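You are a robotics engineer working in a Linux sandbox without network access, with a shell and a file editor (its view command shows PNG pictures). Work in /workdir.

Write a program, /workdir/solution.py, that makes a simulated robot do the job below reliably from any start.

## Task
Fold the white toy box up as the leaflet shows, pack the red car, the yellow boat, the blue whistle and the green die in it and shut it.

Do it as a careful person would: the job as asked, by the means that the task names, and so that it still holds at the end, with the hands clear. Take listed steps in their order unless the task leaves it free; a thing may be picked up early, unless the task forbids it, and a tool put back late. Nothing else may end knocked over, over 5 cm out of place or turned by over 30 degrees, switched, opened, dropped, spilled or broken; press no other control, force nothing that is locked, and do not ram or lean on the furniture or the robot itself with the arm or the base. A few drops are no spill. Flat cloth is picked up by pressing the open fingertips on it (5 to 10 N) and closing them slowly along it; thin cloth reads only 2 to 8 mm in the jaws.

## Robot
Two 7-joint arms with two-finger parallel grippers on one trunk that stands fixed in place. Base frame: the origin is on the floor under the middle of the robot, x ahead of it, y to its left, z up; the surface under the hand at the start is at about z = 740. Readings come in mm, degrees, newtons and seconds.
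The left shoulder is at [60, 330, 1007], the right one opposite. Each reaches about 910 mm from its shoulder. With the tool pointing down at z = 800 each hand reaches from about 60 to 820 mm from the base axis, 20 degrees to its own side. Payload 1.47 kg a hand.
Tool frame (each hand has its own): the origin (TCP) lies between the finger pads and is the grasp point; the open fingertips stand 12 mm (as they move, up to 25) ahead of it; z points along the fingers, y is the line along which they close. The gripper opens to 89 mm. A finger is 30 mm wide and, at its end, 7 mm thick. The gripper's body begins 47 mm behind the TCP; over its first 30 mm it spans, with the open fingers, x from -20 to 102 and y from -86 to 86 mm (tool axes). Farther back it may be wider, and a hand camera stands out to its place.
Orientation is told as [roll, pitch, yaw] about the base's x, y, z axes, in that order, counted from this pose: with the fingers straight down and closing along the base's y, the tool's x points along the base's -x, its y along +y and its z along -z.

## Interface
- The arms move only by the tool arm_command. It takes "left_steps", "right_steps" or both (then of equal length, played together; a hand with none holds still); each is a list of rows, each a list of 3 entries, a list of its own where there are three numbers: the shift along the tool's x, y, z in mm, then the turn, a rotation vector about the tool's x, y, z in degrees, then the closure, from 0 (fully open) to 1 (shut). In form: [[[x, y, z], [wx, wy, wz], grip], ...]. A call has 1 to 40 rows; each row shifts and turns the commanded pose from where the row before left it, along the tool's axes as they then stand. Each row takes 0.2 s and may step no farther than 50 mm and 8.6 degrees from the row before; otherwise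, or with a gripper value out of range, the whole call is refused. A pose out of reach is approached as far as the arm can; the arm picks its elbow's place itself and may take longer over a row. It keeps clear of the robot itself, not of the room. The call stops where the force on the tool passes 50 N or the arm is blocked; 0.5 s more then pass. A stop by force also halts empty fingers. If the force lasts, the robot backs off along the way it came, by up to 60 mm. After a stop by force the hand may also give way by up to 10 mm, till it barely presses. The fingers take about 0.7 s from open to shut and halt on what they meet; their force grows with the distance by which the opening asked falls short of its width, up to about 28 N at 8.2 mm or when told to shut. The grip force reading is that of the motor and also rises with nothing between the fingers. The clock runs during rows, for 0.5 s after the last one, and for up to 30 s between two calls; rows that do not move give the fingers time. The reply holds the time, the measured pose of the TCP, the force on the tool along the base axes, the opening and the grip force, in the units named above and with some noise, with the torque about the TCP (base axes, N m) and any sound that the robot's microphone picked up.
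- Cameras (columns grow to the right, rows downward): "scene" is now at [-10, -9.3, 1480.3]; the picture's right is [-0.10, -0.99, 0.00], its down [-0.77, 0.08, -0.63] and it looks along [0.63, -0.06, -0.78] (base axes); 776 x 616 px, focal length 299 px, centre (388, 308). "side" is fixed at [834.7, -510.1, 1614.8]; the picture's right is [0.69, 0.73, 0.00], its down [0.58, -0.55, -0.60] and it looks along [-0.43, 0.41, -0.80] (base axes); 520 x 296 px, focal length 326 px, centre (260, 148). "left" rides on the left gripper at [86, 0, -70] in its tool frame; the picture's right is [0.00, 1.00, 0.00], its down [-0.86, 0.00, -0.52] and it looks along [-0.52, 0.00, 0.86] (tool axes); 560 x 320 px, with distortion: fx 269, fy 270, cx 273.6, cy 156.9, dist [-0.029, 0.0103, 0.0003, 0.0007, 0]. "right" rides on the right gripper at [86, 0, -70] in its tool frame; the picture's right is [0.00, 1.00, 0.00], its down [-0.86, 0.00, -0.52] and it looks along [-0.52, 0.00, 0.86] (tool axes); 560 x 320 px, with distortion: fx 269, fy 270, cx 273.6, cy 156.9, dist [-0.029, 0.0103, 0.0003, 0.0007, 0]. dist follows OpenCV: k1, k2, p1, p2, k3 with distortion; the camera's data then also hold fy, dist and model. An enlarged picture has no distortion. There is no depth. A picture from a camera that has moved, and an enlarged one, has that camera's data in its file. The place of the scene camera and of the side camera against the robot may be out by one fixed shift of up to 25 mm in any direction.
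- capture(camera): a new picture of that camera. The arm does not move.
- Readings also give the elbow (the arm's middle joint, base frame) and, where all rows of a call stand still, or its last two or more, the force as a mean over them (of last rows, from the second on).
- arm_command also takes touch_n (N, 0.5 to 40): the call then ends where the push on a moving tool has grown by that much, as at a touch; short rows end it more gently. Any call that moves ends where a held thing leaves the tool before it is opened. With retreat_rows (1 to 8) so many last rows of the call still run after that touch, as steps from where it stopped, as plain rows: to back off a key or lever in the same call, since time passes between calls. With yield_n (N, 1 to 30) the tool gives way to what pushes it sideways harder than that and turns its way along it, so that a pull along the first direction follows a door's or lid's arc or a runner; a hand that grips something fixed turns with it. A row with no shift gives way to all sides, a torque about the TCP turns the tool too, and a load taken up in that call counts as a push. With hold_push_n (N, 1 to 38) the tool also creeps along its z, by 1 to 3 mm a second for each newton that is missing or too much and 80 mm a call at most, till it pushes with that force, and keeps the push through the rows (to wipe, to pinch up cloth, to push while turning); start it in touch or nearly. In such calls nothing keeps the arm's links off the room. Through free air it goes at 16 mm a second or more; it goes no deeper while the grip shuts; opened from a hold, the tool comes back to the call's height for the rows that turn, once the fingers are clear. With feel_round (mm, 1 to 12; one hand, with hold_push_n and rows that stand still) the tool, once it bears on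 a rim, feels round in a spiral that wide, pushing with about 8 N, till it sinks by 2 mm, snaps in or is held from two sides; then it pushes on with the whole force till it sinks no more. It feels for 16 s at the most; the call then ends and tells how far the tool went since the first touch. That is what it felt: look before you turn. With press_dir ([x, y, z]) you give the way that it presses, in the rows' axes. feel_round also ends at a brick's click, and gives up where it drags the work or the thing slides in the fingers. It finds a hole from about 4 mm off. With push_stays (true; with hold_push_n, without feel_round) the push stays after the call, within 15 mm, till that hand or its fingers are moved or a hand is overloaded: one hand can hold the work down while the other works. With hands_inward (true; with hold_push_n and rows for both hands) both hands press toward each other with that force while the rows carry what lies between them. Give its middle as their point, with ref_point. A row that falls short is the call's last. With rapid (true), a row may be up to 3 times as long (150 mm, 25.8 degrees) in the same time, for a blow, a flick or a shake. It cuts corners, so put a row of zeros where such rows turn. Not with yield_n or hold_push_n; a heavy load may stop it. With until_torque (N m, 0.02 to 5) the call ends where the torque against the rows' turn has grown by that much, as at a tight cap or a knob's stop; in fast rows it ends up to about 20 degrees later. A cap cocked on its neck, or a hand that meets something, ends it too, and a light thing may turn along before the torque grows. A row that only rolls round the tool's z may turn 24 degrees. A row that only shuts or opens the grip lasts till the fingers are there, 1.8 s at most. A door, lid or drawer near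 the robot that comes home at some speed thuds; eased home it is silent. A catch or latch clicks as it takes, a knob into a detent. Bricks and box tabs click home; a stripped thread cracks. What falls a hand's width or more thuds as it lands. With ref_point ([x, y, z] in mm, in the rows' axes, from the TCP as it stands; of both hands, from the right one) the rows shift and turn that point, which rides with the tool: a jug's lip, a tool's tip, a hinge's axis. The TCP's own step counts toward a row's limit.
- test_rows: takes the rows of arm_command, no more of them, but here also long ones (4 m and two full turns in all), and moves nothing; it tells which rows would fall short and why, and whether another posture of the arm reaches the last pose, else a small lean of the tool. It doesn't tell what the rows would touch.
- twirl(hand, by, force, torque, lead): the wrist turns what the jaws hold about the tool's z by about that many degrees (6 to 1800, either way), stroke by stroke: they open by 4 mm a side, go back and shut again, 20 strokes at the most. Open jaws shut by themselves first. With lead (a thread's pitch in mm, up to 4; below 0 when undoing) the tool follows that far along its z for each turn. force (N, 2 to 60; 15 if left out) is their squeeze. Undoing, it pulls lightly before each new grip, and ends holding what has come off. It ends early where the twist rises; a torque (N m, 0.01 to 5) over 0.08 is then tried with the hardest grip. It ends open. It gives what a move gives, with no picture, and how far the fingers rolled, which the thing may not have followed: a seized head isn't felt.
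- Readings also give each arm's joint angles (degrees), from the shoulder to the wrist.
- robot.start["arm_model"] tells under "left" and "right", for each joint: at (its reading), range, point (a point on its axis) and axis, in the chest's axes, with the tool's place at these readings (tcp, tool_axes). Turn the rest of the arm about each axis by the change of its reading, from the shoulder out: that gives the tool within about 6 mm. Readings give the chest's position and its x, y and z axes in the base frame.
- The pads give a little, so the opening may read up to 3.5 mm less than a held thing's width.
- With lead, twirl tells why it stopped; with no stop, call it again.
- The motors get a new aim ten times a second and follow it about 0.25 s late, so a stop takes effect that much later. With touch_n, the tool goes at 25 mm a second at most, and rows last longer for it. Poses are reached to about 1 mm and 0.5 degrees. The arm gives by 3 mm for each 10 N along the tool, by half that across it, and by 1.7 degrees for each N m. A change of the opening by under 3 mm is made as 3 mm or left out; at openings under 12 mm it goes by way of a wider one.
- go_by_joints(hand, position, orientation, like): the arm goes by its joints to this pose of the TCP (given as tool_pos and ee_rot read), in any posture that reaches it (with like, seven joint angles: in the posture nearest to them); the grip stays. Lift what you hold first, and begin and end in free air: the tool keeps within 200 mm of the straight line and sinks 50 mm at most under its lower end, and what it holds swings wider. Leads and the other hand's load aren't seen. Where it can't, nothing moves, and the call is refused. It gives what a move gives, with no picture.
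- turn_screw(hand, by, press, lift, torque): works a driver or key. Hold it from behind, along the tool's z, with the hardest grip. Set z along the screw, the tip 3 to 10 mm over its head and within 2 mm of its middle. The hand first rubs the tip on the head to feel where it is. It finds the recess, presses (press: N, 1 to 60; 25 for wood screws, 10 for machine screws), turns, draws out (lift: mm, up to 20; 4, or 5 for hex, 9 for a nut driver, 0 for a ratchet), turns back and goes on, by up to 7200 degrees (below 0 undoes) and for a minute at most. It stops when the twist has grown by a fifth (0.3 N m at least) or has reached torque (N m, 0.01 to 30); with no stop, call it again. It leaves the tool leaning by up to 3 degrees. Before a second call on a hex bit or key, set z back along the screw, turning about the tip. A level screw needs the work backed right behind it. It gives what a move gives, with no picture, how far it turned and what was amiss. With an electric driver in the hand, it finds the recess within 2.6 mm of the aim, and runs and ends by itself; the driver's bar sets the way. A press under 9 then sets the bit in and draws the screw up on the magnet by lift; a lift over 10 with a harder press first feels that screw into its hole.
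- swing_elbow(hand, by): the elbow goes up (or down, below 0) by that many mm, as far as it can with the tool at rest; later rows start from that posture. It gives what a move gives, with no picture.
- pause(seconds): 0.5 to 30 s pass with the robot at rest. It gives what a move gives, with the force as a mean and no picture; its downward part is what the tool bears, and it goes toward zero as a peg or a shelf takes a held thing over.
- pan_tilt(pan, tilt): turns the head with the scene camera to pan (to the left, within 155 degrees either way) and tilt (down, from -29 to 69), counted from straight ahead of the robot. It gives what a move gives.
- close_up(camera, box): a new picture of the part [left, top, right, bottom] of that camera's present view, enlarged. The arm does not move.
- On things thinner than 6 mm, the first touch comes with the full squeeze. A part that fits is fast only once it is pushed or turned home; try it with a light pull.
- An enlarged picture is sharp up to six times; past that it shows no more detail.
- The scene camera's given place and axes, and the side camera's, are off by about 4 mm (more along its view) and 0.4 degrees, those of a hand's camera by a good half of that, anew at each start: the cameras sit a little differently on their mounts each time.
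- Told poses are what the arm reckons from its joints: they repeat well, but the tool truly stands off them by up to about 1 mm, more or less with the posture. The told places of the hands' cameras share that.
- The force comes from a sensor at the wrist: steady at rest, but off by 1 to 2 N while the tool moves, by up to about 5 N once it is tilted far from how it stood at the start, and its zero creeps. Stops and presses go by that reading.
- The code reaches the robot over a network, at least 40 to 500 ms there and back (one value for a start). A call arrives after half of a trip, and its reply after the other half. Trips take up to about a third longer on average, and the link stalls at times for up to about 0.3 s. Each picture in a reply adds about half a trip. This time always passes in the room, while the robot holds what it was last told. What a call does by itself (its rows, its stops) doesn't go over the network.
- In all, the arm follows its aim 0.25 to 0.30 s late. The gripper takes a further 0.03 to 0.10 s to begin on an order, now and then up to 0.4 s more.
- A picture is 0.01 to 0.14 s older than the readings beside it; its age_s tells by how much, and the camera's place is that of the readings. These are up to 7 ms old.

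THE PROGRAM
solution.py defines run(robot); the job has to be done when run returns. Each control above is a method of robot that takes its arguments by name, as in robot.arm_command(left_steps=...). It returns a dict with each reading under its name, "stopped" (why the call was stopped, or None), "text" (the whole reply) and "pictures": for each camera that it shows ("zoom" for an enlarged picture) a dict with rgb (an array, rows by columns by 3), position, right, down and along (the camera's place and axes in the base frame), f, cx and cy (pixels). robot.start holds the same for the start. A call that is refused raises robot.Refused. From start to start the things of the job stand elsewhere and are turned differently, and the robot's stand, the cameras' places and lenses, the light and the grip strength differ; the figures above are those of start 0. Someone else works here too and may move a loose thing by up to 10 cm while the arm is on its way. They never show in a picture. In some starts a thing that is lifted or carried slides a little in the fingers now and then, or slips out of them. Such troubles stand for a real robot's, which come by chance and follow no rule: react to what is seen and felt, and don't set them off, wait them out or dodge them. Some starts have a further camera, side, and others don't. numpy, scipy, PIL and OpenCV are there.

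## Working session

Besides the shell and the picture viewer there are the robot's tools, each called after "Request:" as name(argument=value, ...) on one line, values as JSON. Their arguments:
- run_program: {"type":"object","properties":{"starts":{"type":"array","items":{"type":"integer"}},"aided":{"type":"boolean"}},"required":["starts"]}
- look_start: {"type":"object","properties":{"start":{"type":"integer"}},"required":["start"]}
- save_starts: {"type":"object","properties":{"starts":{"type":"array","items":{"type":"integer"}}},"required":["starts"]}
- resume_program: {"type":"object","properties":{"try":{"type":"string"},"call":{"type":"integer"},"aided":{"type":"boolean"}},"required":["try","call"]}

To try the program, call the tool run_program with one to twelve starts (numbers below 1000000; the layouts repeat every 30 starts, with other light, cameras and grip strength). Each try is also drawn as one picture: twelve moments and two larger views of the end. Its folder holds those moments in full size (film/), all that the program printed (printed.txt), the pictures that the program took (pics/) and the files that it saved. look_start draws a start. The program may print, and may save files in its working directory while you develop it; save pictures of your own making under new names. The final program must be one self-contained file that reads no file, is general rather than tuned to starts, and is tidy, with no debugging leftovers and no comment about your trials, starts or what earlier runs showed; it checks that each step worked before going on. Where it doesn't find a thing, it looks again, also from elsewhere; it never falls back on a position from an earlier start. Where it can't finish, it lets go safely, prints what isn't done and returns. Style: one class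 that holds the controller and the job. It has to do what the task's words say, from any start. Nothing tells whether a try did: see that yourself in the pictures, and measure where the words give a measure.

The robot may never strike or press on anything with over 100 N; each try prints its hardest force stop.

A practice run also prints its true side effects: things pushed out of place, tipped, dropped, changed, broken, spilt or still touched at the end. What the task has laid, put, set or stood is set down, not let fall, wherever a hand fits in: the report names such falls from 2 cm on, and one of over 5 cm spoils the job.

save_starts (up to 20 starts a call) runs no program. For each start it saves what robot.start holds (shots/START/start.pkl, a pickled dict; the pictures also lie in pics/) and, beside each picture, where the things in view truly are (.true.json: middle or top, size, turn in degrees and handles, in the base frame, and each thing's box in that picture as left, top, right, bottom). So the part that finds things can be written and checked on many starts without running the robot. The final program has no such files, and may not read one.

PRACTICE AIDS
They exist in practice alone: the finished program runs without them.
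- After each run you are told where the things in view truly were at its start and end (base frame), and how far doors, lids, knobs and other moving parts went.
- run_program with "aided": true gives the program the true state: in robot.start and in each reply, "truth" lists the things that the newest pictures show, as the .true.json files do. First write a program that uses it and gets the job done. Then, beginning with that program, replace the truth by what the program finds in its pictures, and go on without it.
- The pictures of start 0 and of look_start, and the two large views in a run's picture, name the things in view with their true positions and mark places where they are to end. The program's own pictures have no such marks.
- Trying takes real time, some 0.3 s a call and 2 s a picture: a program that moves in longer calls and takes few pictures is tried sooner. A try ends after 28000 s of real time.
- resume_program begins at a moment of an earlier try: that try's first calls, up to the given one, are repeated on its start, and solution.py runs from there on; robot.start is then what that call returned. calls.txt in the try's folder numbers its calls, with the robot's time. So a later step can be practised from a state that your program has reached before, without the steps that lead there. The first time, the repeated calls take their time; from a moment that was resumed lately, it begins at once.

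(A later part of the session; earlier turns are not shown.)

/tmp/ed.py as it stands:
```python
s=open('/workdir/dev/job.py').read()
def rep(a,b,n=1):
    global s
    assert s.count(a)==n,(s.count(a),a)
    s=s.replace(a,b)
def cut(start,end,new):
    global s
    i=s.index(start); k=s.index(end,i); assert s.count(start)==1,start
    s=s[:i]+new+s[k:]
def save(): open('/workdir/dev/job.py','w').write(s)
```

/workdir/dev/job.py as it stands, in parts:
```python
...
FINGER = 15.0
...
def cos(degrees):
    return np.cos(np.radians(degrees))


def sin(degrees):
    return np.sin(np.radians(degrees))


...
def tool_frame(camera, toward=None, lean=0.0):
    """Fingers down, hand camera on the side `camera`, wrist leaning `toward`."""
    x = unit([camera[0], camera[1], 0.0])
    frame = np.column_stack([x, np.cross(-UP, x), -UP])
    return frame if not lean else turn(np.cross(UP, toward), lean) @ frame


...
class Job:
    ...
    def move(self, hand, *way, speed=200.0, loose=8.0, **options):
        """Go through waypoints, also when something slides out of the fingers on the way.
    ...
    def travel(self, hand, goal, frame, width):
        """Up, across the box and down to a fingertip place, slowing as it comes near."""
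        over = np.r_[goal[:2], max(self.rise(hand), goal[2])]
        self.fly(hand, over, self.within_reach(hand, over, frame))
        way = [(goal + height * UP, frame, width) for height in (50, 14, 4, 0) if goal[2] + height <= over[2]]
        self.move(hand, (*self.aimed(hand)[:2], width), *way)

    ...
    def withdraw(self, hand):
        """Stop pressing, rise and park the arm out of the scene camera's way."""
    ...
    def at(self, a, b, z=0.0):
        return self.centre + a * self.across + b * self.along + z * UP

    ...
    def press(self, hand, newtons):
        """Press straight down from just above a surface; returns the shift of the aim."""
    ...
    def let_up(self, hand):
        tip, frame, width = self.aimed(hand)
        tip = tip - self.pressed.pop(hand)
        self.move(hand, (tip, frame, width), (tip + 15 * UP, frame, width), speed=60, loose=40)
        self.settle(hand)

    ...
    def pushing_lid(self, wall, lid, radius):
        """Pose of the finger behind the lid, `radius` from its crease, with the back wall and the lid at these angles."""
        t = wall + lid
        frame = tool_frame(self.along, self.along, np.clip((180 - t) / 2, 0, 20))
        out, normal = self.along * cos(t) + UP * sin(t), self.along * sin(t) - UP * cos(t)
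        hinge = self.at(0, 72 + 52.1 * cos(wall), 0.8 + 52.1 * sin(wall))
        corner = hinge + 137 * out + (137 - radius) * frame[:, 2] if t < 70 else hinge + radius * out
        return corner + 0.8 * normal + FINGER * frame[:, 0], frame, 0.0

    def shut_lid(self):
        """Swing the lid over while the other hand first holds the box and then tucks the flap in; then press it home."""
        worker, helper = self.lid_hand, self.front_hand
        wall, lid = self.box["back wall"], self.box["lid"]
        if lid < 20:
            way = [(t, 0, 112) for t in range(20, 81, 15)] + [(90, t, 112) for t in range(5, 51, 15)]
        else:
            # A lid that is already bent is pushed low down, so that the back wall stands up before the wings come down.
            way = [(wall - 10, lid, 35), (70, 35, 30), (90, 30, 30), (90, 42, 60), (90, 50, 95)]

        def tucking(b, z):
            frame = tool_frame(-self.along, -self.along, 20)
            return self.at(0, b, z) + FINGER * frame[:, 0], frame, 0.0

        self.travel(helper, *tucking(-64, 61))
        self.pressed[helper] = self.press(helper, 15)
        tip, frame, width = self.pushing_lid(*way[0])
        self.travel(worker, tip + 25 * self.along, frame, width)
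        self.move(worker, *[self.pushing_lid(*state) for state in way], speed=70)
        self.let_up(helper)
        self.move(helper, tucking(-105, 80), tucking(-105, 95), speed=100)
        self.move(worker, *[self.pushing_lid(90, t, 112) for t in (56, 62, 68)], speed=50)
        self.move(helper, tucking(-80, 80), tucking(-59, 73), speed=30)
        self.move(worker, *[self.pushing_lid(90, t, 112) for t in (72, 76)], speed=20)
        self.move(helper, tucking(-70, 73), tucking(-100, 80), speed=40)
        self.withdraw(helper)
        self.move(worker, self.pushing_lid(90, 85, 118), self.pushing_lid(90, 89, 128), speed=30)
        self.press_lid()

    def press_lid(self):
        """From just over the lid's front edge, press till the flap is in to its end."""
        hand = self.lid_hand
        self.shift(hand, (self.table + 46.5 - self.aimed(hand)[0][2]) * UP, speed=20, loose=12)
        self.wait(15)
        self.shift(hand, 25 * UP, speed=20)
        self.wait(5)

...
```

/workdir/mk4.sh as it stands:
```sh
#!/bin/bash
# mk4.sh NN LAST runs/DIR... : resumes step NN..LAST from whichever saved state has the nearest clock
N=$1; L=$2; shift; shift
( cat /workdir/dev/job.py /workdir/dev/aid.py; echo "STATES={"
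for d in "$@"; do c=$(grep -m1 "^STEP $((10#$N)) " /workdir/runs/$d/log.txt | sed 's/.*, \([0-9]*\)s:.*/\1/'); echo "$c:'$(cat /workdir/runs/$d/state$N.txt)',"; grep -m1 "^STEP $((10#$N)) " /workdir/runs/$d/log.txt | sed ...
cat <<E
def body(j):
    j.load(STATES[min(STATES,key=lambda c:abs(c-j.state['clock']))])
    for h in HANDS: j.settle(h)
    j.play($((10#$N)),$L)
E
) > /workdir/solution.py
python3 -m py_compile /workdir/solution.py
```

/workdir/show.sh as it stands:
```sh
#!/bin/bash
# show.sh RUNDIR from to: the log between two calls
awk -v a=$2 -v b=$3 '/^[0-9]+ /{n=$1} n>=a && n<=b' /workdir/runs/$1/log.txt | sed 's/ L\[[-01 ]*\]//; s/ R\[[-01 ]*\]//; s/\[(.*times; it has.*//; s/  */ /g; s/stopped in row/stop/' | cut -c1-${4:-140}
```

Request:
resume_program(try="063_start13", call=605, aided=true)

```text
start 13: the program ran to its end; ended at 1049 s after 24 calls; force stops 4, the hardest at 50 N; side effects: none; picture: runs/066_start13/film.png
truly, at the start (base frame, mm): white toy box middle [416.0, -34.0, 741.0], turned -160.0 degrees; red car middle [420.0, 374.0, 749.0], turned -160.0 degrees; white toy box inside top [416.0, -35.0, 742.0], turned -160.0 degrees; yellow boat middle [664.0, -239.0, 750.0], turned -44.0 degrees; blue whistle middle [324.0, -376.0, 748.0], turned -75.0 degrees; green die middle [499.0, 242.0, 750.0], turned -19.0 degrees; white toy box inner wall middle [363.0, 111.0, 741.0], turned to -0.0 degrees (shut 90.0, open 0.0); white toy box left front ear middle [487.0, 97.0, 741.0], turned to -0.0 degrees (shut 90.0, open 0.0); white toy box wall top middle [373.0, 85.0, 741.0], turned to -0.0 degrees (shut 90.0, open 0.0); white toy box right lid wing middle [387.0, -254.0, 741.0], turned to 0.0 degrees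 (shut 90.0, open 0.0); white toy box lid middle [482.0, -215.0, 741.0], turned to 0.0 degrees (shut 90.0, open 0.0); white toy box front wall middle [382.0, 58.0, 741.0], turned to -0.0 degrees (shut 90.0, open 0.0); white toy box right back ear middle [345.0, -164.0, 741.0], turned to 0.0 degrees (shut 90.0, open 0.0); white toy box back wall middle [450.0, -127.0, 741.0], turned to -0.0 degrees (shut 90.0, open 0.0); white toy box lid flap middle [513.0, -300.0, 741.0], turned to 0.0 degrees (shut 90.0, open 0.0); white toy box left side middle [521.0, 4.0, 741.0], turned to -0.0 degrees (shut 90.0, open 0.0)
truly, at the end (base frame, mm): white toy box middle [384.0, 55.0, 741.0], turned -179.0 degrees; red car middle [415.0, 78.0, 751.0], turned -91.0 degrees; white toy box inside top [384.0, 54.0, 742.0], turned -179.0 degrees; yellow boat middle [354.0, 75.0, 752.0], turned -91.0 degrees; blue whistle middle [412.0, 19.0, 750.0], turned -117.0 degrees; green die middle [353.0, 17.0, 752.0], turned 0.0 degrees; white toy box wall top middle [383.0, 125.0, 793.0], turned to 89.1 degrees (shut 90.0, open 0.0); white toy box front wall middle [383.0, 127.0, 767.0], turned to 89.5 degrees (shut 90.0, open 0.0); white toy box lid flap middle [383.0, 119.0, 771.0], turned to 87.6 degrees (shut 90.0, open 0.0); white toy box left front ear middle [440.0, 126.0, 767.0], turned to 89.6 degrees (shut 90.0, open 0.0); white toy box inner wall middle [383.0, 122.0, 767.0], turned to 90.1 degrees (shut 90.0, open 0.0); white toy box right front ear middle [326.0, 124.0, 767.0], turned to 89.6 degrees (shut 90.0, open 0.0); white axle pin middle [401.0, -540.0, 759.0], turned 180.0 degrees; white axle pin middle [353.0, -540.0, 759.0], turned 0.0 degrees; white axle pin middle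 [449.0, -540.0, 759.0], turned 180.0 degrees; white toy box lid middle [384.0, 49.0, 793.0], turned to 92.2 degrees (shut 90.0, open 0.0)
truly, parts that move: white toy box inner wall turns from 90 (shut) to 0 (open) degrees: -0 at the start, -0 to 132.9 on the way, 90.1 at the end; white toy box left front ear turns from 90 (shut) to 0 (open) degrees: -0 at the start, -18.8 to 153.1 on the way, 89.6 at the end; white toy box wall top turns from 90 (shut) to 0 (open) degrees: -0 at the start, -3 to 90.5 on the way, 89.1 at the end; white toy box right lid wing turns from 90 (shut) to 0 (open) degrees: 0 at the start, 0 to 154.9 on the way, 91.6 at the end; white toy box lid turns from 90 (shut) to 0 (open) degrees: 0 at the start, -0.7 to 92.2 on the way, 92.2 at the end; white toy box front wall turns from 90 (shut) to 0 (open) degrees: -0 at the start, -0.1 to 90.8 on the way, 89.5 at the end; white toy box right back ear turns from 90 (shut) to 0 (open) degrees: 0 at the start, -27.7 to 150.8 on the way, 87.1 at the end; white toy box back wall turns from 90 (shut) to 0 (open) degrees: -0 at the start, -0.9 to 90.5 on the way, 89.8 at the end
The box is folded, packed and shut.
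ANGLES Rs=90.3 Ls=89.4 fw=89.5 top=89.1 in=90.1 bw=89.8 lid=92.2 flap=87.6 Lw=91.1 Rw=91.6 Lfe=89.6 Rfe=89.6 Lbe=86.2 Rbe=87.1
```

```bash
cd /workdir && for r in 065_start17 066_start13; do ./show.sh $r 0 500 200 | sed "s/\[('hardest.*//; s/fw=.*in=[0-9]* //; s/ns=.*//"; done
```

```text
STEP 16 at call 0, 837s: shut the lid
1 837s close_up flap=80 Lw=91 top=90 Rw=92 Ls=91 Lbe=88 bw=34 box[513 -55 741] -1/0 
 SEE 1 scene 0.95 [511.4 -55.3 88.9] err[-1.6 -0.3 -0.1] bw=35 flap=80 
2 843s go_by_joints r[ 0.6 -78.1 232.3] w35.7 e321 Rs=89 Rbe=86 
3 846s r[ -0.9 -78.4 55. ] w0.0 e275 
4 847s r[ -0.6 -78. 51.3] w0.0 e275 R[-2 0 11] 
5 848s r[ -0.6 -78. 51.2] w0.0 e275 R[-2 0 15] 
6 850s go_by_joints l[ 0.6 280.7 232.5] w31.9 e330 R[-2 0 15] 
7 853s l[ -1.9 280. 35.8] w0.0 e302 R[-2 0 15] 
8 860s l[ -2.1 0. 121.1] w0.0 e242 L[1 2 0] R[-1 0 15] lid=49 bw=90 
9 861s r[ -0.4 -77.9 70.6] w0.0 e281 L[0 2 0] 
10 862s r[ 0. -119.4 89.9] w0.0 e298 L[0 2 0] Lbe=90 
11 864s l[ -2. -16.5 93. ] w0.0 e212 L[0 2 0] lid=67 box[513 -60 741] -1/0 
12 867s r[ -0.5 -73. 68. ] w0.0 e279 L[0 2 0] flap=111 lid=68 bw=89 box[513 -58 741] -1/0 
13 868s l[ -1.4 -21.6 81.4] w0.0 e199 L[0 3 3] R[-1 -3 1] flap=119 lid=74 bw=90 
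14 870s r[ -0.5 -114.1 75.6] w0.0 e293 flap=98 lid=75 
15 872s r[ -0.4 -114.9 231.8] w0.0 e329 
16 874s go_by_joints r[-106.5 -260.5 279.8] w0.0 e335 bw=90 
17 876s l[ -1.6 -41.5 56.2] w0.0 e167 flap=91 lid=89 
18 877s l[ -1.8 -41.9 49.8] w0.0 e166 L[-1 2 5] flap=88 lid=92 bw=90 
19 893s pause L[-1 1 5] 
20 895s l[ -1.8 -41.2 72.3] w0.0 e171 flap=87 bw=88 
21 900s pause 
22 902s l[ -1.2 -40.1 232.4] w0.0 e191 
23 905s go_by_joints l[-118.5 366.5 279.9] w0.0 e334 
 SEE 24 scene 0.99 [511.1 -58.2 88.7] err[-1.9 -0.2 -0.3] bw=87 lid=92 flap=80 
The box is folded, packed and shut.
ANGLES Rs=89.4 Ls=90.9 fw=89.5 top=89.6 in=89.6 bw=87.7 lid=92.5 flap=87.3 Lw=90.8 Rw=92.1 Lbe=89.6 Rbe=86.1
STEP 16 at call 0, 982s: shut the lid
1 982s close_up flap=80 Lw=91 Rw=92 top=89 Lfe=90 Rfe=90 box[385 49 741] -179/0 
 SEE 1 scene 0.94 [384.8 48.9 271.2] err[-0.2 -0.1 0.2] bw=34 flap=80 
2 988s go_by_joints l[ 0.1 -77.5 232.2] w32.0 e286 Rs=90 Ls=89 Rbe=87 Lbe=86 
3 990s l[ 0.2 -78.5 55.3] w0.0 e302 bw=34 
4 991s l[ -0.6 -78.4 50.7] w0.0 e303 L[-1 1 8] 
5 992s l[ -0.5 -78.6 50.6] w0.0 e303 L[-4 1 14] 
6 994s go_by_joints r[ -0.6 280.7 231.6] w35.6 e234 L[-2 0 13] 
7 997s r[ 0.6 280.9 35.8] w0.0 e305 L[-2 1 14] 
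8 1004s r[ 0.8 1.4 119.5] w0.0 e240 L[-2 1 14] lid=49 
9 1005s l[ -0.3 -78. 70.5] w0.0 e300 bw=90 
10 1006s l[ -0.1 -119.3 90.1] w0.0 e298 
11 1008s r[ 0.6 -16.1 91.5] w0.0 e177 lid=65 box[383 57 741] -179/0 
12 1010s l[ 0.7 -72.7 68.1] w0.0 e301 flap=116 lid=68 bw=89 box[383 55 741] -179/0 
13 1012s r[ 1.1 -20.1 78.9] w0.0 e156 L[1 3 0] R[-1 -4 5] flap=127 lid=74 bw=90 box[384 54 741] -179/0 
14 1014s l[ 0.2 -114.6 74.7] w0.0 e301 flap=98 lid=75 
15 1015s l[ 0.5 -115.2 231.9] w0.0 e281 
16 1018s go_by_joints l[ 21.1 -264.5 280.2] w0.0 e334 box[384 55 741] -179/0 
17 1019s r[ 0.6 -40. 54.6] w0.0 e118 flap=92 lid=88 
18 1021s r[ 0.2 -40.5 47.1] w0.0 e115 R[-1 -1 5] flap=88 lid=92 
19 1036s pause R[ 0 -1 5] 
20 1038s r[ 0.9 -40.4 70.5] w0.0 e126 
21 1044s pause 
22 1045s r[ -0.2 -40.5 230.1] w0.0 e175 
23 1048s go_by_joints r[ 7.8 363. 280. ] w0.0 e334 
 SEE 24 scene 1.00 [383.3 54.4 271.5] err[-0.7 -0.6 0.5] bw=87 lid=92 flap=80 
The box is folded, packed and shut.
ANGLES Rs=90.3 Ls=89.4 fw=89.5 top=89.1 in=90.1 bw=89.8 lid=92.2 flap=87.6 Lw=91.1 Rw=91.6 Lfe=89.6 Rfe=89.6 Lbe=86.2 Rbe=87.1
```

```bash
cd /workdir && python3 - <<'EOF'
exec(open('/tmp/ed.py').read())
cut('    def shut_lid(self):','    def press_lid(self):','''    def shut_lid(self):
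        """Swing the lid over while the other hand first holds the box and then tucks the flap in; then press it home."""
        worker, helper = self.lid_hand, self.front_hand
        wall, lid = self.box["back wall"], self.box["lid"]
        if lid < 20:
            way = [(t, 0, 112) for t in range(20, 81, 15)] + [(90, 5, 112), (90, 20, 115), (90, 35, 125)]
        else:
            # A lid that is already bent is pushed low down, so that the back wall stands up before the wings come down.
            way = [(wall - 10, lid, 35), (70, 35, 30), (90, 30, 30), (90, 42, 60)]

        def on_edge(angle):
            """Bearing straight down on the lid's front edge does not shove the box along."""
            return self.at(0, 80 - 137 * sin(angle), 53.7 + 137 * cos(angle)), tool_frame(self.along), 44.0

        def tucking(b, z, lean=30):
            frame = tool_frame(-self.along, -self.along, lean)
            return self.at(0, b, z) + FINGER * frame[:, 0], frame, 0.0

        self.travel(helper, *tucking(-64, 61, 20))
        self.pressed[helper] = self.press(helper, 15)
        tip, frame, width = self.pushing_lid(*way[0])
        self.travel(worker, tip + 25 * self.along, frame, width)
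        self.move(worker, *[self.pushing_lid(*state) for state in way], self.pushing_lid(90, 46, 135), on_edge(50), speed=70)
        self.let_up(helper)
        self.move(helper, tucking(-105, 80, 20), tucking(-105, 95), speed=100)
        self.move(worker, on_edge(56), on_edge(62), on_edge(68), speed=50)
        self.move(helper, tucking(-80, 80), tucking(-60, 69), speed=30)
        self.move(worker, on_edge(72), on_edge(75), speed=20)
        self.move(helper, tucking(-70, 69), tucking(-100, 80), speed=40)
        self.withdraw(helper)
        self.move(worker, self.pushing_lid(90, 82, 130), self.pushing_lid(90, 89, 128), speed=30)
        self.press_lid()

''')
rep("return corner + 0.8 * normal + FINGER * frame[:, 0], frame, 0.0","return corner + 0.8 * normal + FINGER * frame[:, 0], frame, 44.0")
save()
EOF
./mk4.sh 16 16 063_start17 063_start13 063_start12
```

```text
063_start17 STEP 16 at call 487, 827s: shut the lid
063_start13 STEP 16 at call 605, 979s: shut the lid
063_start12 STEP 16 at call 496, 882s: shut the lid
```

Request:
resume_program(try="063_start13", call=605, aided=true)

```text
start 13: the program ran to its end; ended at 1522 s after 270 calls; force stops 12, the hardest at 62 N; side effects: none; picture: runs/067_start13/film.png
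truly, at the start (base frame, mm): white toy box middle [416.0, -34.0, 741.0], turned -160.0 degrees; red car middle [420.0, 374.0, 749.0], turned -160.0 degrees; white toy box inside top [416.0, -35.0, 742.0], turned -160.0 degrees; yellow boat middle [664.0, -239.0, 750.0], turned -44.0 degrees; blue whistle middle [324.0, -376.0, 748.0], turned -75.0 degrees; green die middle [499.0, 242.0, 750.0], turned -19.0 degrees; white toy box inner wall middle [363.0, 111.0, 741.0], turned to -0.0 degrees (shut 90.0, open 0.0); white toy box left front ear middle [487.0, 97.0, 741.0], turned to -0.0 degrees (shut 90.0, open 0.0); white toy box wall top middle [373.0, 85.0, 741.0], turned to -0.0 degrees (shut 90.0, open 0.0); white toy box right lid wing middle [387.0, -254.0, 741.0], turned to 0.0 degrees (shut 90.0, open 0.0); white toy box lid middle [482.0, -215.0, 741.0], turned to 0.0 degrees (shut 90.0, open 0.0); white toy box front wall middle [382.0, 58.0, 741.0], turned to -0.0 degrees (shut 90.0, open 0.0); white toy box right back ear middle [345.0, -164.0, 741.0], turned to 0.0 degrees (shut 90.0, open 0.0); white toy box back wall middle [450.0, -127.0, 741.0], turned to -0.0 degrees (shut 90.0, open 0.0); white toy box lid flap middle [513.0, -300.0, 741.0], turned to 0.0 degrees (shut 90.0, open 0.0); white toy box left side middle [521.0, 4.0, 741.0], turned to -0.0 degrees (shut 90.0, open 0.0)
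truly, at the end (base frame, mm): white toy box middle [381.0, -66.0, 741.0], turned -170.0 degrees; red car middle [407.0, -31.0, 751.0], turned -82.0 degrees; white toy box inside top [381.0, -67.0, 742.0], turned -170.0 degrees; yellow boat middle [348.0, -41.0, 752.0], turned -83.0 degrees; blue whistle middle [414.0, -95.0, 750.0], turned -107.0 degrees; green die middle [356.0, -105.0, 752.0], turned 11.0 degrees; white toy box lid flap middle [395.0, -149.0, 920.0], turned to 79.4 degrees (shut 90.0, open 0.0); white toy box lid middle [399.0, -171.0, 847.0], turned to 43.9 degrees (shut 90.0, open 0.0); white toy box right lid wing middle [315.0, -165.0, 851.0], turned to 90.8 degrees (shut 90.0, open 0.0); white toy box left lid wing middle [477.0, -137.0, 851.0], turned to 90.1 degrees (shut 90.0, open 0.0); white toy box back wall middle [396.0, -155.0, 760.0], turned to 46.8 degrees (shut 90.0, open 0.0); white toy box right back ear middle [335.0, -145.0, 767.0], turned to 89.2 degrees (shut 90.0, open 0.0); white toy box left back ear middle [451.0, -125.0, 767.0], turned to 88.8 degrees (shut 90.0, open 0.0); white axle pin middle [401.0, -540.0, 759.0], turned 180.0 degrees; white axle pin middle [353.0, -540.0, 759.0], turned 0.0 degrees; white axle pin middle [449.0, -540.0, 759.0], turned 180.0 degrees
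truly, parts that move: white toy box inner wall turns from 90 (shut) to 0 (open) degrees: -0 at the start, -0 to 90.7 on the way, 90.7 at the end; white toy box left front ear turns from 90 (shut) to 0 (open) degrees: -0 at the start, -0 to -0 on the way, -0 at the end; white toy box wall top turns from 90 (shut) to 0 (open) degrees: -0 at the start, -0 to 89.2 on the way, 88.5 at the end; white toy box right lid wing turns from 90 (shut) to 0 (open) degrees: 0 at the start, 0 to 91.6 on the way, 90.8 at the end; white toy box lid turns from 90 (shut) to 0 (open) degrees: 0 at the start, -0.7 to 78 on the way, 43.9 at the end; white toy box front wall turns from 90 (shut) to 0 (open) degrees: -0 at the start, -0 to 90.5 on the way, 89.5 at the end; white toy box right back ear turns from 90 (shut) to 0 (open) degrees: 0 at the start, 0 to 89.2 on the way, 89.2 at the end; white toy box back wall turns from 90 (shut) to 0 (open) degrees: -0 at the start, -0 to 46.8 on the way, 46.8 at the end
Not done: shut the lid
ANGLES Rs=90.1 Ls=89.2 fw=89.5 top=88.5 in=90.7 bw=46.8 lid=43.9 flap=79.4 Lw=90.1 Rw=90.8 Rfe=89.6 Lbe=88.8 Rbe=89.2
```

```bash
cd /workdir && for r in 067_start13; do ./show.sh $r 0 500 200 | sed "s/\[('hardest.*//; s/fw=.*in=[0-9]* //; s/ns=.*//"; done
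```

```text
STEP 16 at call 0, 982s: shut the lid
1 982s close_up flap=80 Lw=91 Rw=92 top=89 Rfe=90 box[385 49 741] -179/0 
 SEE 1 scene 0.93 [384.8 48.9 271.2] err[-0.2 -0.1 0.2] bw=34 flap=80 
2 988s go_by_joints l[ 0.4 -78.3 231.8] w32.0 e287 Rs=90 Ls=89 Lbe=86 Rbe=87 bw=34 
3 990s l[ -0.1 -77.5 55.9] w0.0 e302 
4 992s l[ 0.1 -77.8 51.1] w0.0 e303 L[-1 0 7] 
5 992s l[ 0.2 -77.7 50.9] w0.0 e303 L[-2 0 13] 
6 994s go_by_joints r[ -0.3 280.9 231.6] w35.6 e234 L[-2 0 13] 
7 997s r[ 1.2 279.6 36.1] w43.6 e306 L[-2 0 13] 
8 1005s r[ -0.8 -25.3 141.6] w43.6 e158 L[-1 1 12] lid=49 
9 1006s l[ 0.1 -77.6 70.2] w0.0 e300 lid=51 
10 1008s l[ 0.5 -117.4 88.5] w0.0 e306 
11 1010s r[ 0.2 -46.7 105.3] w43.6 e132 lid=67 
12 1013s l[ 0.7 -74.5 63. ] w0.0 e308 L[0 5 0] R[ 0 -4 0] flap=99 lid=68 box[385 47 741] -179/0 
13 1014s r[ 2.6 -52.6 96.9] w43.6 e132 L[ 4 8 -14] R[-3 -8 14] lid=72 box[386 47 741] -179/0 
Trying again: the right hand did not get there: 8 mm short
14 1015s l[ -1. -75. 56.8] w12.1 e309 L[ 3 8 -14] R[-2 -9 14] flap=97 box[385 46 741] -179/0 
15 1017s l[ -0.2 -103. 114. ] w12.1 e299 flap=80 lid=74 box[383 42 741] -178/0 
16 1018s l[ -6.3 -107.4 187.1] w8.8 e291 L[-1 5 0] R[-1 -2 -1] Lbe=89 stop 4 (left hand): the force on the tool passed its limit a 
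While letting go: the left hand did not get there: stop 4 (left hand): the force on the tool passed its limit at 62 N (the readings are from after the stop) (hand on the other arm); the commanded pose
17 1019s r[ 1.6 -65.6 117.9] w43.6 e142 lid=39 
18 1020s r[ -0.4 -60.2 177.4] w43.6 e164 
19 1022s r[ -0.9 -61.5 232.8] w43.6 e180 
20 1025s go_by_joints r[ 7.2 362.7 279.6] w43.6 e333 
21 1026s l[ -6.8 -104.9 230.7] w12.1 e288 
22 1028s go_by_joints l[ 20.6 -264.2 280.4] w12.1 e333 
 SEE 23 scene 0.91 [382.5 41.9 272.2] err[-0.5 -0.1 0.2] bw=44 lid=40 flap=80 
24 1035s go_by_joints l[ -0.4 -78.1 270.7] w12.1 e298 
25 1037s l[ -0.8 -77.7 55.6] w0.0 e304 Rbe=89 bw=45 
26 1038s l[ -0.2 -77.3 51. ] w0.0 e304 L[-1 0 7] 
27 1039s l[ -0.1 -77.5 50.9] w0.0 e304 L[-2 1 13] 
28 1042s go_by_joints r[ 0.1 165.4 271.1] w43.6 e298 L[-2 0 12] 
29 1044s r[ -0.5 165.2 57.8] w43.6 e306 L[-2 1 13] 
30 1049s r[ -0.5 -24.1 142. ] w43.6 e269 L[-2 1 13] lid=57 
31 1050s l[ -0.2 -77.3 71.2] w0.0 e304 
32 1052s l[ 0.2 -117.9 87.7] w0.0 e311 
33 1054s r[ -0.6 -46.3 104.7] w43.6 e255 lid=72 box[383 41 741] -178/0 
34 1056s l[ 0.8 -73.7 62.1] w0.0 e309 L[0 6 0] R[ 1 -6 0] flap=94 box[383 39 741] -178/0 
35 1058s r[ 1.7 -52.5 98.2] w43.9 e256 L[ 2 11 -6] R[ -4 -12 17] flap=93 lid=74 box[383 39 742] -178/1 
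Trying again: the right hand did not get there: 9 mm short
36 1058s l[ 0.4 -76.3 57.7] w11.5 e310 L[ 2 11 -11] R[ -2 -12 17] flap=94 lid=73 box[383 39 741] -178/0 
37 1060s l[ -0.9 -102.7 112.4] w12.1 e310 flap=80 lid=76 box[380 32 741] -177/0 
38 1061s l[ -4.2 -106.8 187.3] w12.1 e300 flap=82 lid=61 box[380 27 741] -176/0 stop 5 (right hand): the force on the tool passed its limit [('left hand out of reach, approached as fa', 'row 5 (row 5:
While letting go: the left hand did not get there: stop 5 (right hand): the force on the tool passed its limit at 50 N (the readings are from after the stop) (hand on the other arm); the commanded pos
39 1062s r[ 5.3 -57.4 109.3] w43.6 e258 flap=84 box[381 27 741] -176/0 
40 1064s r[ 3.6 -53. 169.1] w43.6 e269 flap=81 lid=40 
41 1065s r[ 3.9 -54.5 270.5] w43.6 e273 
42 1068s go_by_joints r[ 3.6 356. 280.4] w43.6 e335 
43 1070s l[ -4.4 -106.7 271. ] w12.1 e298 
44 1072s go_by_joints l[ 27.9 -270.6 280.1] w12.1 e331 
 SEE 45 scene 0.93 [380.5 26.5 274.1] err[-0.5 -0.5 0.1] bw=44 lid=42 flap=80 
46 1078s go_by_joints l[ 0. -77.4 270. ] w12.1 e299 
47 1081s l[ 0.3 -79.4 55.3] w0.0 e302 
48 1082s l[ -0.1 -80. 50.2] w0.0 e302 L[-2 0 9] 
49 1083s l[ -0. -79.9 50.1] w0.0 e302 L[-2 1 12] 
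50 1084s l[ 0.1 -79.6 50.1] w0.0 e302 L[-3 1 15] 
51 1086s go_by_joints r[ -0.4 163.8 269.3] w43.6 e297 L[-3 0 15] 
52 1089s r[ 0.2 162.7 58.9] w43.6 e307 L[-2 0 15] 
53 1093s r[ 0.8 -24.8 142.7] w43.6 e276 L[-2 1 14] lid=56 
54 1095s l[ 0.5 -79.3 70.5] w0.0 e302 
55 1097s l[ -0.7 -118.8 86.6] w0.0 e311 
56 1099s r[ 0.6 -47.3 105.7] w43.6 e264 lid=71 box[381 25 741] -176/0 
57 1101s l[ 0.1 -74. 61.7] w0.0 e307 L[0 6 0] R[ 1 -6 0] flap=93 lid=72 box[382 23 741] -176/0 
58 1103s r[ 3.5 -53.2 98.2] w43.9 e265 L[ 3 9 -6] R[ -3 -10 17] flap=91 lid=74 
Trying again: the right hand did not get there: 10 mm short
59 1104s l[ -1.1 -76.3 56.6] w11.5 e308 L[ 4 10 -12] R[ -3 -10 17] 
60 1106s l[ -0.7 -103.2 112. ] w12.1 e306 flap=80 lid=76 box[379 18 741] -175/0 
61 1107s l[ -1.7 -104.1 179.8] w12.1 e302 L[3 0 1] lid=74 stop 4 (right hand): the force on the tool passed its limit 
While letting go: the left hand did not get there: stop 4 (right hand): the force on the tool passed its limit at 50 N (the readings are from after the stop) (hand on the other arm); the commanded pos
62 1108s r[ 4.1 -55.6 101.7] w43.6 e264 box[379 17 741] -175/0 
63 1109s r[ 3.5 -52.8 162.2] w43.6 e274 lid=41 
64 1110s r[ 2.9 -57. 270.1] w43.6 e278 
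65 1114s go_by_joints r[ -5.1 340.8 279.9] w43.6 e334 
66 1115s l[ -2.8 -106.3 265. ] w12.1 e300 
67 1118s go_by_joints l[ 39.7 -285.4 279.1] w12.1 e328 
 SEE 68 scene 0.91 [379.2 16.8 275.5] err[ 0.2 -0.2 0.5] bw=45 lid=42 flap=80 
69 1124s go_by_joints l[ -0.1 -78.2 268.6] w12.1 e295 
70 1126s l[ -1.1 -78.5 55.8] w0.0 e300 bw=46 
71 1128s l[ -0.3 -79. 50.8] w0.0 e300 L[0 0 5] 
72 1128s l[ -0.3 -78.5 50.5] w0.0 e300 L[-3 1 15] 
73 1131s go_by_joints r[ -0.3 162.9 269.2] w43.6 e299 L[-3 1 14] 
74 1133s r[ 0.7 162.2 59.7] w43.6 e309 L[-3 1 15] 
75 1138s r[ 0.3 -25.4 141.5] w43.6 e280 L[-3 1 14] lid=57 box[380 17 741] -175/0 
76 1139s l[ -0.1 -78.3 70.9] w0.0 e300 
77 1141s l[ -0.1 -117.9 87.7] w0.0 e308 
78 1142s r[ 0.4 -46.9 104.4] w43.6 e270 lid=72 box[380 16 741] -175/0 
79 1145s l[ 0.1 -74.5 62.4] w0.0 e305 L[-1 6 0] R[ 1 -6 0] flap=91 box[380 13 741] -175/0 
80 1146s r[ 3.1 -52.1 97.8] w43.9 e270 L[ 2 12 -4] R[ -3 -13 17] flap=90 lid=74 box[380 13 742] -175/0 
Trying again: the right hand did not get there: 9 mm short
81 1148s l[ -0.4 -77.1 57.8] w11.5 e306 L[ 3 12 -11] R[ -3 -12 18] flap=90 lid=73 box[380 13 741] -175/0 
82 1149s l[ -0.9 -102.3 113.4] w12.1 e308 flap=80 lid=76 box[377 10 741] -174/0 
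83 1150s l[ -4. -107.7 182.4] w12.1 e305 lid=72 stop 5 (right hand): the force on the tool passed its limit [('left hand out of reach, approached as fa', 'row 5 (row 5: the arm would meet the other ar
While letting go: the left hand did not get there: stop 5 (right hand): the force on the tool passed its limit at 50 N (the readings are from after the stop) (hand on the other arm); the commanded pos
84 1151s r[ 5.7 -55.1 104. ] w43.6 e271 box[377 9 741] -174/0 
85 1153s r[ 4.1 -52.4 164. ] w43.6 e279 lid=42 
86 1154s r[ 3.8 -53.3 269.5] w43.6 e284 
87 1157s go_by_joints r[-10.9 330.3 279.8] w43.6 e336 
88 1158s l[ -4.4 -107.1 268.8] w12.1 e304 
89 1161s go_by_joints l[ 48.7 -294.4 280.3] w12.1 e332 
 SEE 90 scene 0.92 [377.4 8.8 276.2] err[ 0.4 -0.2 0.2] bw=45 lid=43 flap=80 
Could not shut the lid: the lid is not shut
STEP 16 at call 90, 1161s: shut the lid
 SEE 91 scene 0.92 [377.4 8.8 276.2] err[ 0.4 -0.2 0.2] bw=45 lid=43 flap=80 
92 1170s go_by_joints l[ -0.8 -77.8 268.1] w12.1 e299 
93 1173s l[ 1. -78.9 55.4] w0.0 e300 
94 1174s l[ 0.8 -79. 50.6] w0.0 e300 L[-2 0 8] 
95 1175s l[ 0.8 -78.6 50.5] w0.0 e300 L[-2 1 12] 
96 1176s l[ 0.9 -79. 50.4] w0.0 e300 L[-3 0 15] 
97 1178s go_by_joints r[ -0.5 161.8 268.6] w43.6 e294 L[-3 0 14] 
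98 1180s r[ 1.1 161.6 59.2] w43.6 e309 L[-2 0 15] box[378 9 741] -174/0 
99 1185s r[ 0.7 -24.4 142.9] w43.6 e285 L[-2 0 14] lid=56 
100 1186s l[ 0.9 -78.9 71.1] w0.0 e300 
101 1188s l[ 0.3 -117.6 87.8] w0.0 e309 
102 1190s r[ 1.1 -46.1 105.7] w43.6 e276 lid=72 box[378 8 741] -175/0 
103 1192s l[ 0.5 -73.5 61.7] w0.0 e305 L[0 5 0] R[ 1 -4 0] flap=93 box[379 5 741] -175/0 
104 1194s r[ 4.2 -53.3 98. ] w43.6 e276 L[ 3 10 -8] R[-3 -9 16] flap=90 lid=75 
Trying again: the right hand did not get there: 10 mm short
105 1195s l[ -0.1 -76.2 55.9] w11.5 e305 L[ 4 10 -14] R[ -2 -10 16] 
106 1196s l[ 0.1 -102. 112.8] w12.1 e306 flap=79 lid=77 box[376 -1 741] -174/0 
107 1198s l[ -7.1 -109.1 188.5] w12.1 e303 lid=73 box[378 -2 741] -175/0 stop 5 (right hand): the force on the tool passed its limit [('left hand out of reach, approached as fa', 'row 5 (row 5: the ar
While letting go: the left hand did not get there: stop 5 (right hand): the force on the tool passed its limit at 50 N (the readings are from after the stop); the commanded pose is now the measured on
108 1199s r[ 9.5 -54.7 104.7] w43.6 e276 
109 1200s r[ 7.5 -51.7 163.9] w43.6 e283 lid=42 
110 1202s r[ 8.1 -53.2 269.4] w43.6 e287 
111 1205s go_by_joints r[-12.5 323. 280.6] w43.6 e333 
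112 1206s l[ -7.5 -109.8 268.6] w12.1 e302 
113 1209s go_by_joints l[ 54.7 -300.8 279.9] w12.1 e332 
 SEE 114 scene 0.92 [378.4 -2.5 275.8] err[ 0.4 -0.5 0.8] bw=45 lid=43 flap=80 
115 1215s go_by_joints l[ 0.3 -78.3 268.6] w12.1 e300 
116 1218s l[ -0.5 -77.5 55.7] w0.0 e299 
117 1219s l[ -0.9 -77.5 51.2] w0.0 e299 L[-1 1 8] 
118 1220s l[ -0.8 -77.3 51. ] w0.0 e298 L[-2 1 15] 
119 1222s go_by_joints r[ 0.1 161.8 269.6] w43.6 e291 L[-2 1 15] 
120 1224s r[ -0.5 160.4 59.1] w43.6 e309 L[-2 1 15] box[379 -2 741] -175/0 
121 1228s r[ 0.1 -25.3 141.8] w43.6 e288 L[-1 1 14] lid=57 
122 1230s l[ -0.9 -77.1 71.1] w0.0 e299 
123 1231s l[ -0.3 -118.1 87.2] w0.0 e308 
124 1233s r[ 0.5 -47.7 105.1] w43.6 e281 lid=72 box[379 -4 741] -175/0 
125 1236s l[ 0.4 -74.6 61.4] w0.0 e303 L[0 6 0] R[ 1 -6 0] flap=92 box[379 -6 741] -175/0 
126 1237s r[ 3.6 -53.2 97.9] w43.9 e282 L[ 2 11 -5] R[ -3 -12 20] flap=90 lid=74 box[379 -6 742] -175/1 
Trying again: the right hand did not get there: 9 mm short
127 1238s l[ 0.3 -77.3 56.5] w11.5 e303 L[ 3 11 -10] R[ -2 -12 19] flap=90 box[379 -6 741] -175/0 
128 1240s l[ 0.2 -103.3 113. ] w12.1 e309 flap=78 lid=77 
129 1241s l[ -3.7 -106.1 183.1] w12.1 e309 lid=73 stop 4 (right hand): the force on the tool passed its limit 
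While letting go: the left hand did not get there: stop 4 (right hand): the force on the tool passed its limit at 50 N (the readings are from after the stop) (hand on the other arm); the commanded pos
130 1242s r[ 6. -54.9 102.9] w43.6 e283 
131 1243s r[ 5.1 -51.7 162.5] w43.6 e288 lid=43 
132 1245s r[ 4.6 -53. 268.2] w43.6 e290 
133 1248s go_by_joints r[ -9.7 311.9 280.2] w43.6 e334 
134 1249s l[ -3.4 -106.9 267.1] w12.1 e308 
135 1252s go_by_joints l[ 52.8 -312.3 279.9] w12.1 e335 
 SEE 136 scene 0.93 [379.1 -7. 275.4] err[ 0.1 -1. 0.4] bw=46 lid=44 flap=80 
137 1258s go_by_joints l[ -0. -78.1 268.1] w12.1 e303 
138 1261s l[ -0.8 -78.9 55.6] w0.0 e299 
139 1262s l[ -0.4 -79. 50.8] w0.0 e299 L[-2 1 9] 
140 1263s l[ -0.3 -79. 50.7] w0.0 e299 L[-2 0 12] 
141 1264s l[ -0.3 -78.7 50.6] w0.0 e299 L[-4 1 17] 
142 1266s go_by_joints r[ -0.3 160.9 268.7] w43.6 e293 L[-3 1 16] 
143 1268s r[ -0.9 160.7 60.4] w43.6 e310 L[-3 1 16] box[379 -7 741] -175/0 
144 1273s r[ 0. -25.3 142.2] w43.6 e288 L[-3 0 16] lid=57 
145 1274s l[ -0.4 -78.9 70.1] w0.0 e300 
146 1276s l[ -0.4 -117.7 87.6] w0.0 e310 
147 1278s r[ -0.2 -46.7 105.2] w43.6 e283 lid=72 box[379 -8 741] -175/0 
148 1280s l[ 0.8 -74.6 62.4] w0.0 e303 L[0 6 1] R[ 0 -5 0] flap=92 box[380 -11 741] -175/0 
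149 1282s r[ 3.4 -53. 97.5] w43.9 e283 L[ 3 11 -7] R[ -3 -11 18] flap=88 lid=75 
Trying again: the right hand did not get there: 9 mm short
150 1283s l[ 0.3 -76.7 56.9] w11.5 e303 L[ 4 11 -13] R[ -3 -11 18] 
151 1284s l[ -0.2 -102.8 113.1] w12.1 e310 flap=79 lid=78 box[378 -13 741] -175/0 
152 1285s l[ -3.1 -106.3 170.1] w12.1 e311 lid=74 box[378 -14 741] -174/0 stop 4 (right hand): the force on the tool passed its limit 
While letting go: the left hand did not get there: stop 4 (right hand): the force on the tool passed its limit at 50 N (the readings are from after the stop) (hand on the other arm); the commanded pos
153 1286s r[ 4.2 -54.8 98.3] w43.6 e281 
154 1288s r[ 3.1 -53.9 158.1] w43.6 e286 lid=43 
155 1289s r[ 2.9 -54.5 268.7] w43.6 e289 
156 1292s go_by_joints r[ -8. 307.2 280.2] w43.6 e331 
157 1294s l[ -3.3 -106.5 268.6] w12.1 e311 
158 1296s go_by_joints l[ 51.3 -317.4 279.3] w12.1 e336 
 SEE 159 scene 0.93 [378.3 -15.1 276. ] err[ 0.3 -1.1 0. ] bw=46 lid=44 flap=80 
160 1303s go_by_joints l[ 0.1 -78.4 267.8] w12.1 e304 
161 1306s l[ -0.3 -77.2 55.3] w0.0 e298 
162 1307s l[ -0.6 -78.2 51. ] w0.0 e298 L[-2 1 9] 
163 1308s l[ -0.6 -77.3 51. ] w0.0 e298 L[-3 1 15] fw=90 
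164 1310s go_by_joints r[ -0.3 161.1 268.3] w43.6 e293 L[-2 0 14] 
165 1313s r[ -0.1 160.1 59.8] w43.6 e310 L[-2 1 14] box[378 -15 741] -174/0 
166 1317s r[ 0.1 -25.4 142.7] w43.6 e290 L[-2 0 14] lid=56 
167 1318s l[ -0.2 -78. 71.3] w0.0 e299 fw=90 
168 1320s l[ -0.2 -117.8 87.3] w0.0 e309 
169 1322s r[ 0.5 -46.9 105.2] w43.6 e286 lid=72 box[379 -16 741] -175/0 
170 1324s l[ 0.4 -74.4 61.9] w0.0 e302 L[-1 7 0] R[ 1 -6 1] flap=92 box[379 -19 741] -175/0 
171 1326s r[ 3.7 -53.1 97.5] w43.9 e287 L[ 2 11 -6] R[ -3 -12 18] flap=88 lid=75 
Trying again: the right hand did not get there: 9 mm short
172 1327s l[ 0.4 -76.6 56. ] w11.5 e302 L[ 3 12 -13] R[ -2 -12 18] 
173 1328s l[ -0.5 -102.8 112.6] w12.1 e311 flap=79 lid=77 box[378 -22 741] -174/0 
174 1330s l[ -7.7 -108. 201.8] w11.2 e312 L[-1 6 5] R[ 8 -9 0] lid=43 box[378 -23 741] -174/0 stop 5 (right hand): the force on the tool passed its limit [('left hand out of reach, approached as fa', 
While letting go: the left hand did not get there: stop 5 (right hand): the force on the tool passed its limit at 56 N (the readings are from after the stop) (hand on the other arm); the commanded pos
175 1331s r[ 0.4 -70.1 114.8] w43.6 e287 R[0 0 2] 
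176 1332s r[ -2.6 -65.3 174.5] w43.6 e289 
177 1333s r[ -4.5 -67.7 272.3] w43.6 e290 
178 1337s go_by_joints r[ -9.6 299.3 280.2] w43.6 e333 
179 1338s l[ -11.1 -111.3 245.8] w12.1 e311 
180 1340s go_by_joints l[ 56.3 -324.7 279.8] w12.1 e337 
 SEE 181 scene 0.94 [378. -22.9 276.7] err[-0. 0.1 0.7] bw=45 lid=44 flap=80 
Could not shut the lid: the lid is not shut
STEP 16 at call 181, 1340s: shut the lid
 SEE 182 scene 0.94 [378. -23.3 276.6] err[-0. -0.3 0.6] bw=46 lid=44 flap=80 
183 1351s go_by_joints l[ -0.2 -78.2 267.8] w12.1 e305 
184 1354s l[ -0.4 -78. 55.9] w0.0 e297 
185 1355s l[ -0.9 -78.3 51. ] w0.0 e297 L[-2 1 9] 
186 1356s l[ -0.8 -77.8 50.8] w0.0 e297 L[-3 1 14] 
187 1358s go_by_joints r[ -0.4 160.7 269. ] w43.6 e284 L[-2 1 14] 
188 1360s r[ -0.2 160.3 59.2] w43.6 e309 L[-2 1 14] 
189 1366s r[ -0.4 -24.4 140.9] w43.6 e293 L[-2 1 14] lid=57 
190 1367s l[ -0.5 -77.8 71.3] w0.0 e298 
191 1368s l[ 0.4 -118.2 86.8] w0.0 e309 
192 1370s r[ -0. -46.3 103.9] w43.6 e292 Lw=90 lid=73 box[378 -24 741] -174/0 
193 1373s l[ 1. -74.1 62.2] w0.0 e300 L[0 6 0] R[ 1 -5 1] flap=91 box[379 -27 741] -174/0 
194 1374s r[ 3. -52. 97.2] w44.5 e293 L[ 2 11 -4] R[ -4 -12 22] flap=88 lid=75 box[379 -27 742] -174/1 
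Trying again: the right hand did not get there: 9 mm short
195 1376s l[ 1. -76.8 57.3] w11.5 e300 L[ 3 11 -10] R[ -3 -13 21] box[379 -27 741] -174/0 
196 1377s l[ 0.3 -103.2 112.6] w12.1 e311 flap=78 lid=78 box[377 -30 741] -173/0 
197 1378s l[ -0.1 -101.9 155.7] w12.1 e313 stop 3 (right hand): the force on the tool passed its limit 
While letting go: the left hand did not get there: stop 3 (right hand): the force on the tool passed its limit at 50 N (the readings are from after the stop) (hand on the other arm); the commanded pos
198 1379s r[ 0.2 -52. 89.3] w43.6 e290 
199 1380s r[ -0.3 -52. 149.4] w43.6 e291 lid=44 
200 1382s r[ 0.5 -51.8 267.3] w43.6 e290 
201 1385s go_by_joints r[-12.2 291.3 279.3] w43.6 e334 
202 1386s l[ -0.3 -102.2 267.6] w12.1 e314 
203 1389s go_by_joints l[ 60.5 -332.1 279.4] w12.1 e337 bw=47 
 SEE 204 scene 0.93 [377.3 -30.2 277.6] err[ 0.3 -0.2 0.6] bw=46 lid=45 flap=80 
205 1395s go_by_joints l[ -0.5 -78.1 267.4] w12.1 e317 
206 1398s l[ -0. -78.3 55.8] w0.0 e297 
207 1399s l[ -0. -79.7 50.4] w0.0 e296 L[-1 0 8] 
208 1400s l[ 0. -78.7 50.2] w0.0 e296 L[-2 1 14] fw=90 
209 1402s go_by_joints r[ -0.2 160.1 266.5] w43.6 e286 L[-2 1 14] 
210 1404s r[ -1. 159.3 60.7] w43.6 e311 L[-2 1 14] 
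211 1409s r[ -1. -24.7 142.2] w43.6 e293 L[-2 1 14] lid=57 
212 1410s l[ 0.3 -78.7 71.2] w0.0 e300 fw=90 
213 1412s l[ 0. -117.6 88. ] w0.0 e315 
214 1414s r[ -1.7 -47. 105.8] w43.6 e293 lid=72 box[377 -31 741] -173/0 
215 1416s l[ 0.2 -74.3 61.5] w0.0 e300 L[0 6 0] R[ 0 -5 1] flap=91 box[378 -35 741] -173/0 
216 1418s r[ 2. -52.5 96.9] w43.6 e294 L[ 2 10 -7] R[ -3 -11 18] flap=87 lid=75 
Trying again: the right hand did not get there: 8 mm short
217 1419s l[ 0.4 -77.3 55.8] w11.5 e299 L[ 3 10 -12] R[ -2 -10 17] 
218 1421s l[ -0.1 -102.6 112.4] w12.1 e318 flap=79 lid=78 box[376 -38 741] -172/0 
219 1422s l[ -2.7 -107.6 179.5] w12.1 e324 lid=75 box[376 -39 741] -172/0 stop 4 (right hand): the force on the tool passed its limit 
While letting go: the left hand did not get there: stop 4 (right hand): the force on the tool passed its limit at 50 N (the readings are from after the stop) (hand on the other arm); the commanded pos
220 1423s r[ 3.7 -53.7 99.7] w43.6 e293 
221 1424s r[ 2.5 -52.9 159.2] w43.6 e292 lid=44 
222 1426s r[ 2.6 -56.1 268.7] w43.6 e290 
223 1429s go_by_joints r[-14.5 283.8 279.8] w43.6 e332 
224 1430s l[ -2.6 -109.2 265.6] w12.1 e326 
225 1433s go_by_joints l[ 67.8 -338.3 279.3] w12.1 e335 
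 SEE 226 scene 0.87 [376.7 -39.9 278.4] err[ 0.7 -0.9 0.4] bw=46 lid=45 flap=80 
227 1440s go_by_joints l[ -0.1 -78.6 267.4] w12.1 e313 
228 1443s l[ 0.6 -77.6 55.7] w0.0 e295 
229 1444s l[ 0.3 -76.8 51.2] w0.0 e294 L[-2 1 10] 
230 1445s l[ 0.3 -76.7 51.1] w0.0 e294 L[-2 1 14] box[377 -39 741] -172/0 
231 1447s go_by_joints r[ -0.4 160.6 267.2] w43.6 e289 L[-2 1 13] 
232 1449s r[ 0.4 160.2 60.3] w43.6 e313 L[-2 1 14] 
233 1454s r[ -0.4 -24.4 142.5] w43.6 e292 L[-2 1 13] lid=56 fw=90 
234 1455s l[ 0.2 -77.4 70.8] w0.0 e298 fw=90 
235 1456s l[ 0.2 -117.9 88. ] w0.0 e313 
236 1458s r[ -0.8 -46.9 105.6] w43.6 e294 lid=72 box[377 -40 741] -172/0 
237 1461s l[ 1. -74.2 62. ] w0.0 e297 L[0 6 0] R[ 1 -6 1] flap=93 box[378 -43 741] -172/0 
238 1462s r[ 2.5 -51.9 97.4] w43.9 e295 L[ 2 11 -7] R[ -4 -12 21] flap=89 lid=75 
Trying again: the right hand did not get there: 9 mm short
239 1464s l[ 0.9 -76.9 56.9] w11.5 e297 L[ 3 12 -12] R[ -2 -12 21] 
240 1465s l[ -0. -102.5 112. ] w12.1 e315 flap=79 lid=77 box[375 -46 741] -171/0 
241 1467s l[ -0.7 -105.2 222.8] w12.1 e320 L[ 1 -1 3] R[ 0 -2 -1] flap=81 lid=44 box[379 -61 741] -171/0 stop 4 (right hand): the force on the tool passed its limit [('left hand out of reach, approach
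While letting go: the left hand did not get there: stop 4 (right hand): the force on the tool passed its limit at 54 N (the readings are from after the stop) (hand on the other arm); the commanded pos
242 1467s r[ 6.3 -50.2 98.2] w43.6 e297 
243 1469s r[ 5.2 -44.6 158.3] w43.6 e290 
244 1470s r[ 4.7 -46.3 268.2] w43.6 e287 
245 1474s go_by_joints r[-16.8 274.4 279.2] w43.6 e331 
246 1474s l[ -1.6 -107.4 266.3] w12.1 e321 
247 1477s go_by_joints l[ 74.8 -346.7 279.1] w12.1 e337 
 SEE 248 scene 0.93 [379.7 -61.5 279.7] err[ 0.7 -0.5 0.7] bw=45 lid=45 flap=80 
249 1484s go_by_joints l[ -0.3 -77.9 266.9] w12.1 e313 
250 1487s l[ -0.2 -77.5 55.5] w0.0 e291 
251 1488s l[ 0.7 -77.2 51. ] w0.0 e290 L[-2 1 10] box[380 -61 741] -171/0 
252 1489s l[ 0.7 -76.9 50.8] w0.0 e290 L[-2 1 13] fw=90 
253 1491s go_by_joints r[ -0.4 160.3 266.2] w43.6 e284 L[-2 1 14] 
254 1493s r[ 0.5 159.7 60.3] w43.6 e316 L[-2 1 13] 
255 1498s r[ 0. -24.6 142.8] w43.6 e290 L[-2 1 13] lid=56 
256 1499s l[ 0.4 -78. 70.8] w0.0 e294 fw=90 
257 1501s l[ 0.8 -117.5 88.2] w0.0 e309 
258 1503s r[ 0.6 -47. 106. ] w43.6 e296 lid=72 box[380 -62 741] -171/0 
259 1505s l[ 1.3 -74. 62.5] w0.0 e292 L[0 6 0] R[ 0 -6 1] flap=93 box[381 -65 741] -171/0 
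260 1507s r[ 5.2 -52.3 97.2] w43.9 e301 L[ 2 11 -7] R[ -5 -12 20] flap=89 lid=75 
Trying again: the right hand did not get there: 9 mm short
261 1508s l[ 1.8 -76.8 56.6] w11.5 e291 L[ 3 12 -11] R[ -4 -12 20] 
262 1509s l[ 0.4 -102.5 112.9] w12.1 e312 flap=79 lid=78 box[381 -65 741] -170/0 
263 1511s l[ -3.6 -108.8 177.4] w12.1 e321 lid=74 box[381 -66 741] -170/0 stop 4 (right hand): the force on the tool passed its limit 
While letting go: the left hand did not get there: stop 4 (right hand): the force on the tool passed its limit at 50 N (the readings are from after the stop) (hand on the other arm); the commanded pos
264 1512s r[ 6.8 -55.4 100.7] w43.6 e300 
265 1513s r[ 6. -52.8 159.8] w43.6 e288 lid=44 
266 1514s r[ 5.6 -54. 267.2] w43.6 e282 
267 1517s go_by_joints r[-22.4 252.4 278.9] w43.6 e332 
268 1518s l[ -3.9 -109.1 267.3] w12.1 e324 
269 1521s go_by_joints l[ 83.1 -366.1 279.6] w12.1 e336 
 SEE 270 scene 0.91 [381.3 -66.5 280.1] err[ 0.3 -0.5 0.1] bw=46 lid=45 flap=80 
Could not shut the lid: the lid is not shut
Not done: shut the lid
ANGLES Rs=90.1 Ls=89.2 fw=89.5 top=88.5 in=90.7 bw=46.8 lid=43.9 flap=79.4 Lw=90.1 Rw=90.8 Rfe=89.6 Lbe=88.8 Rbe=89.2
```

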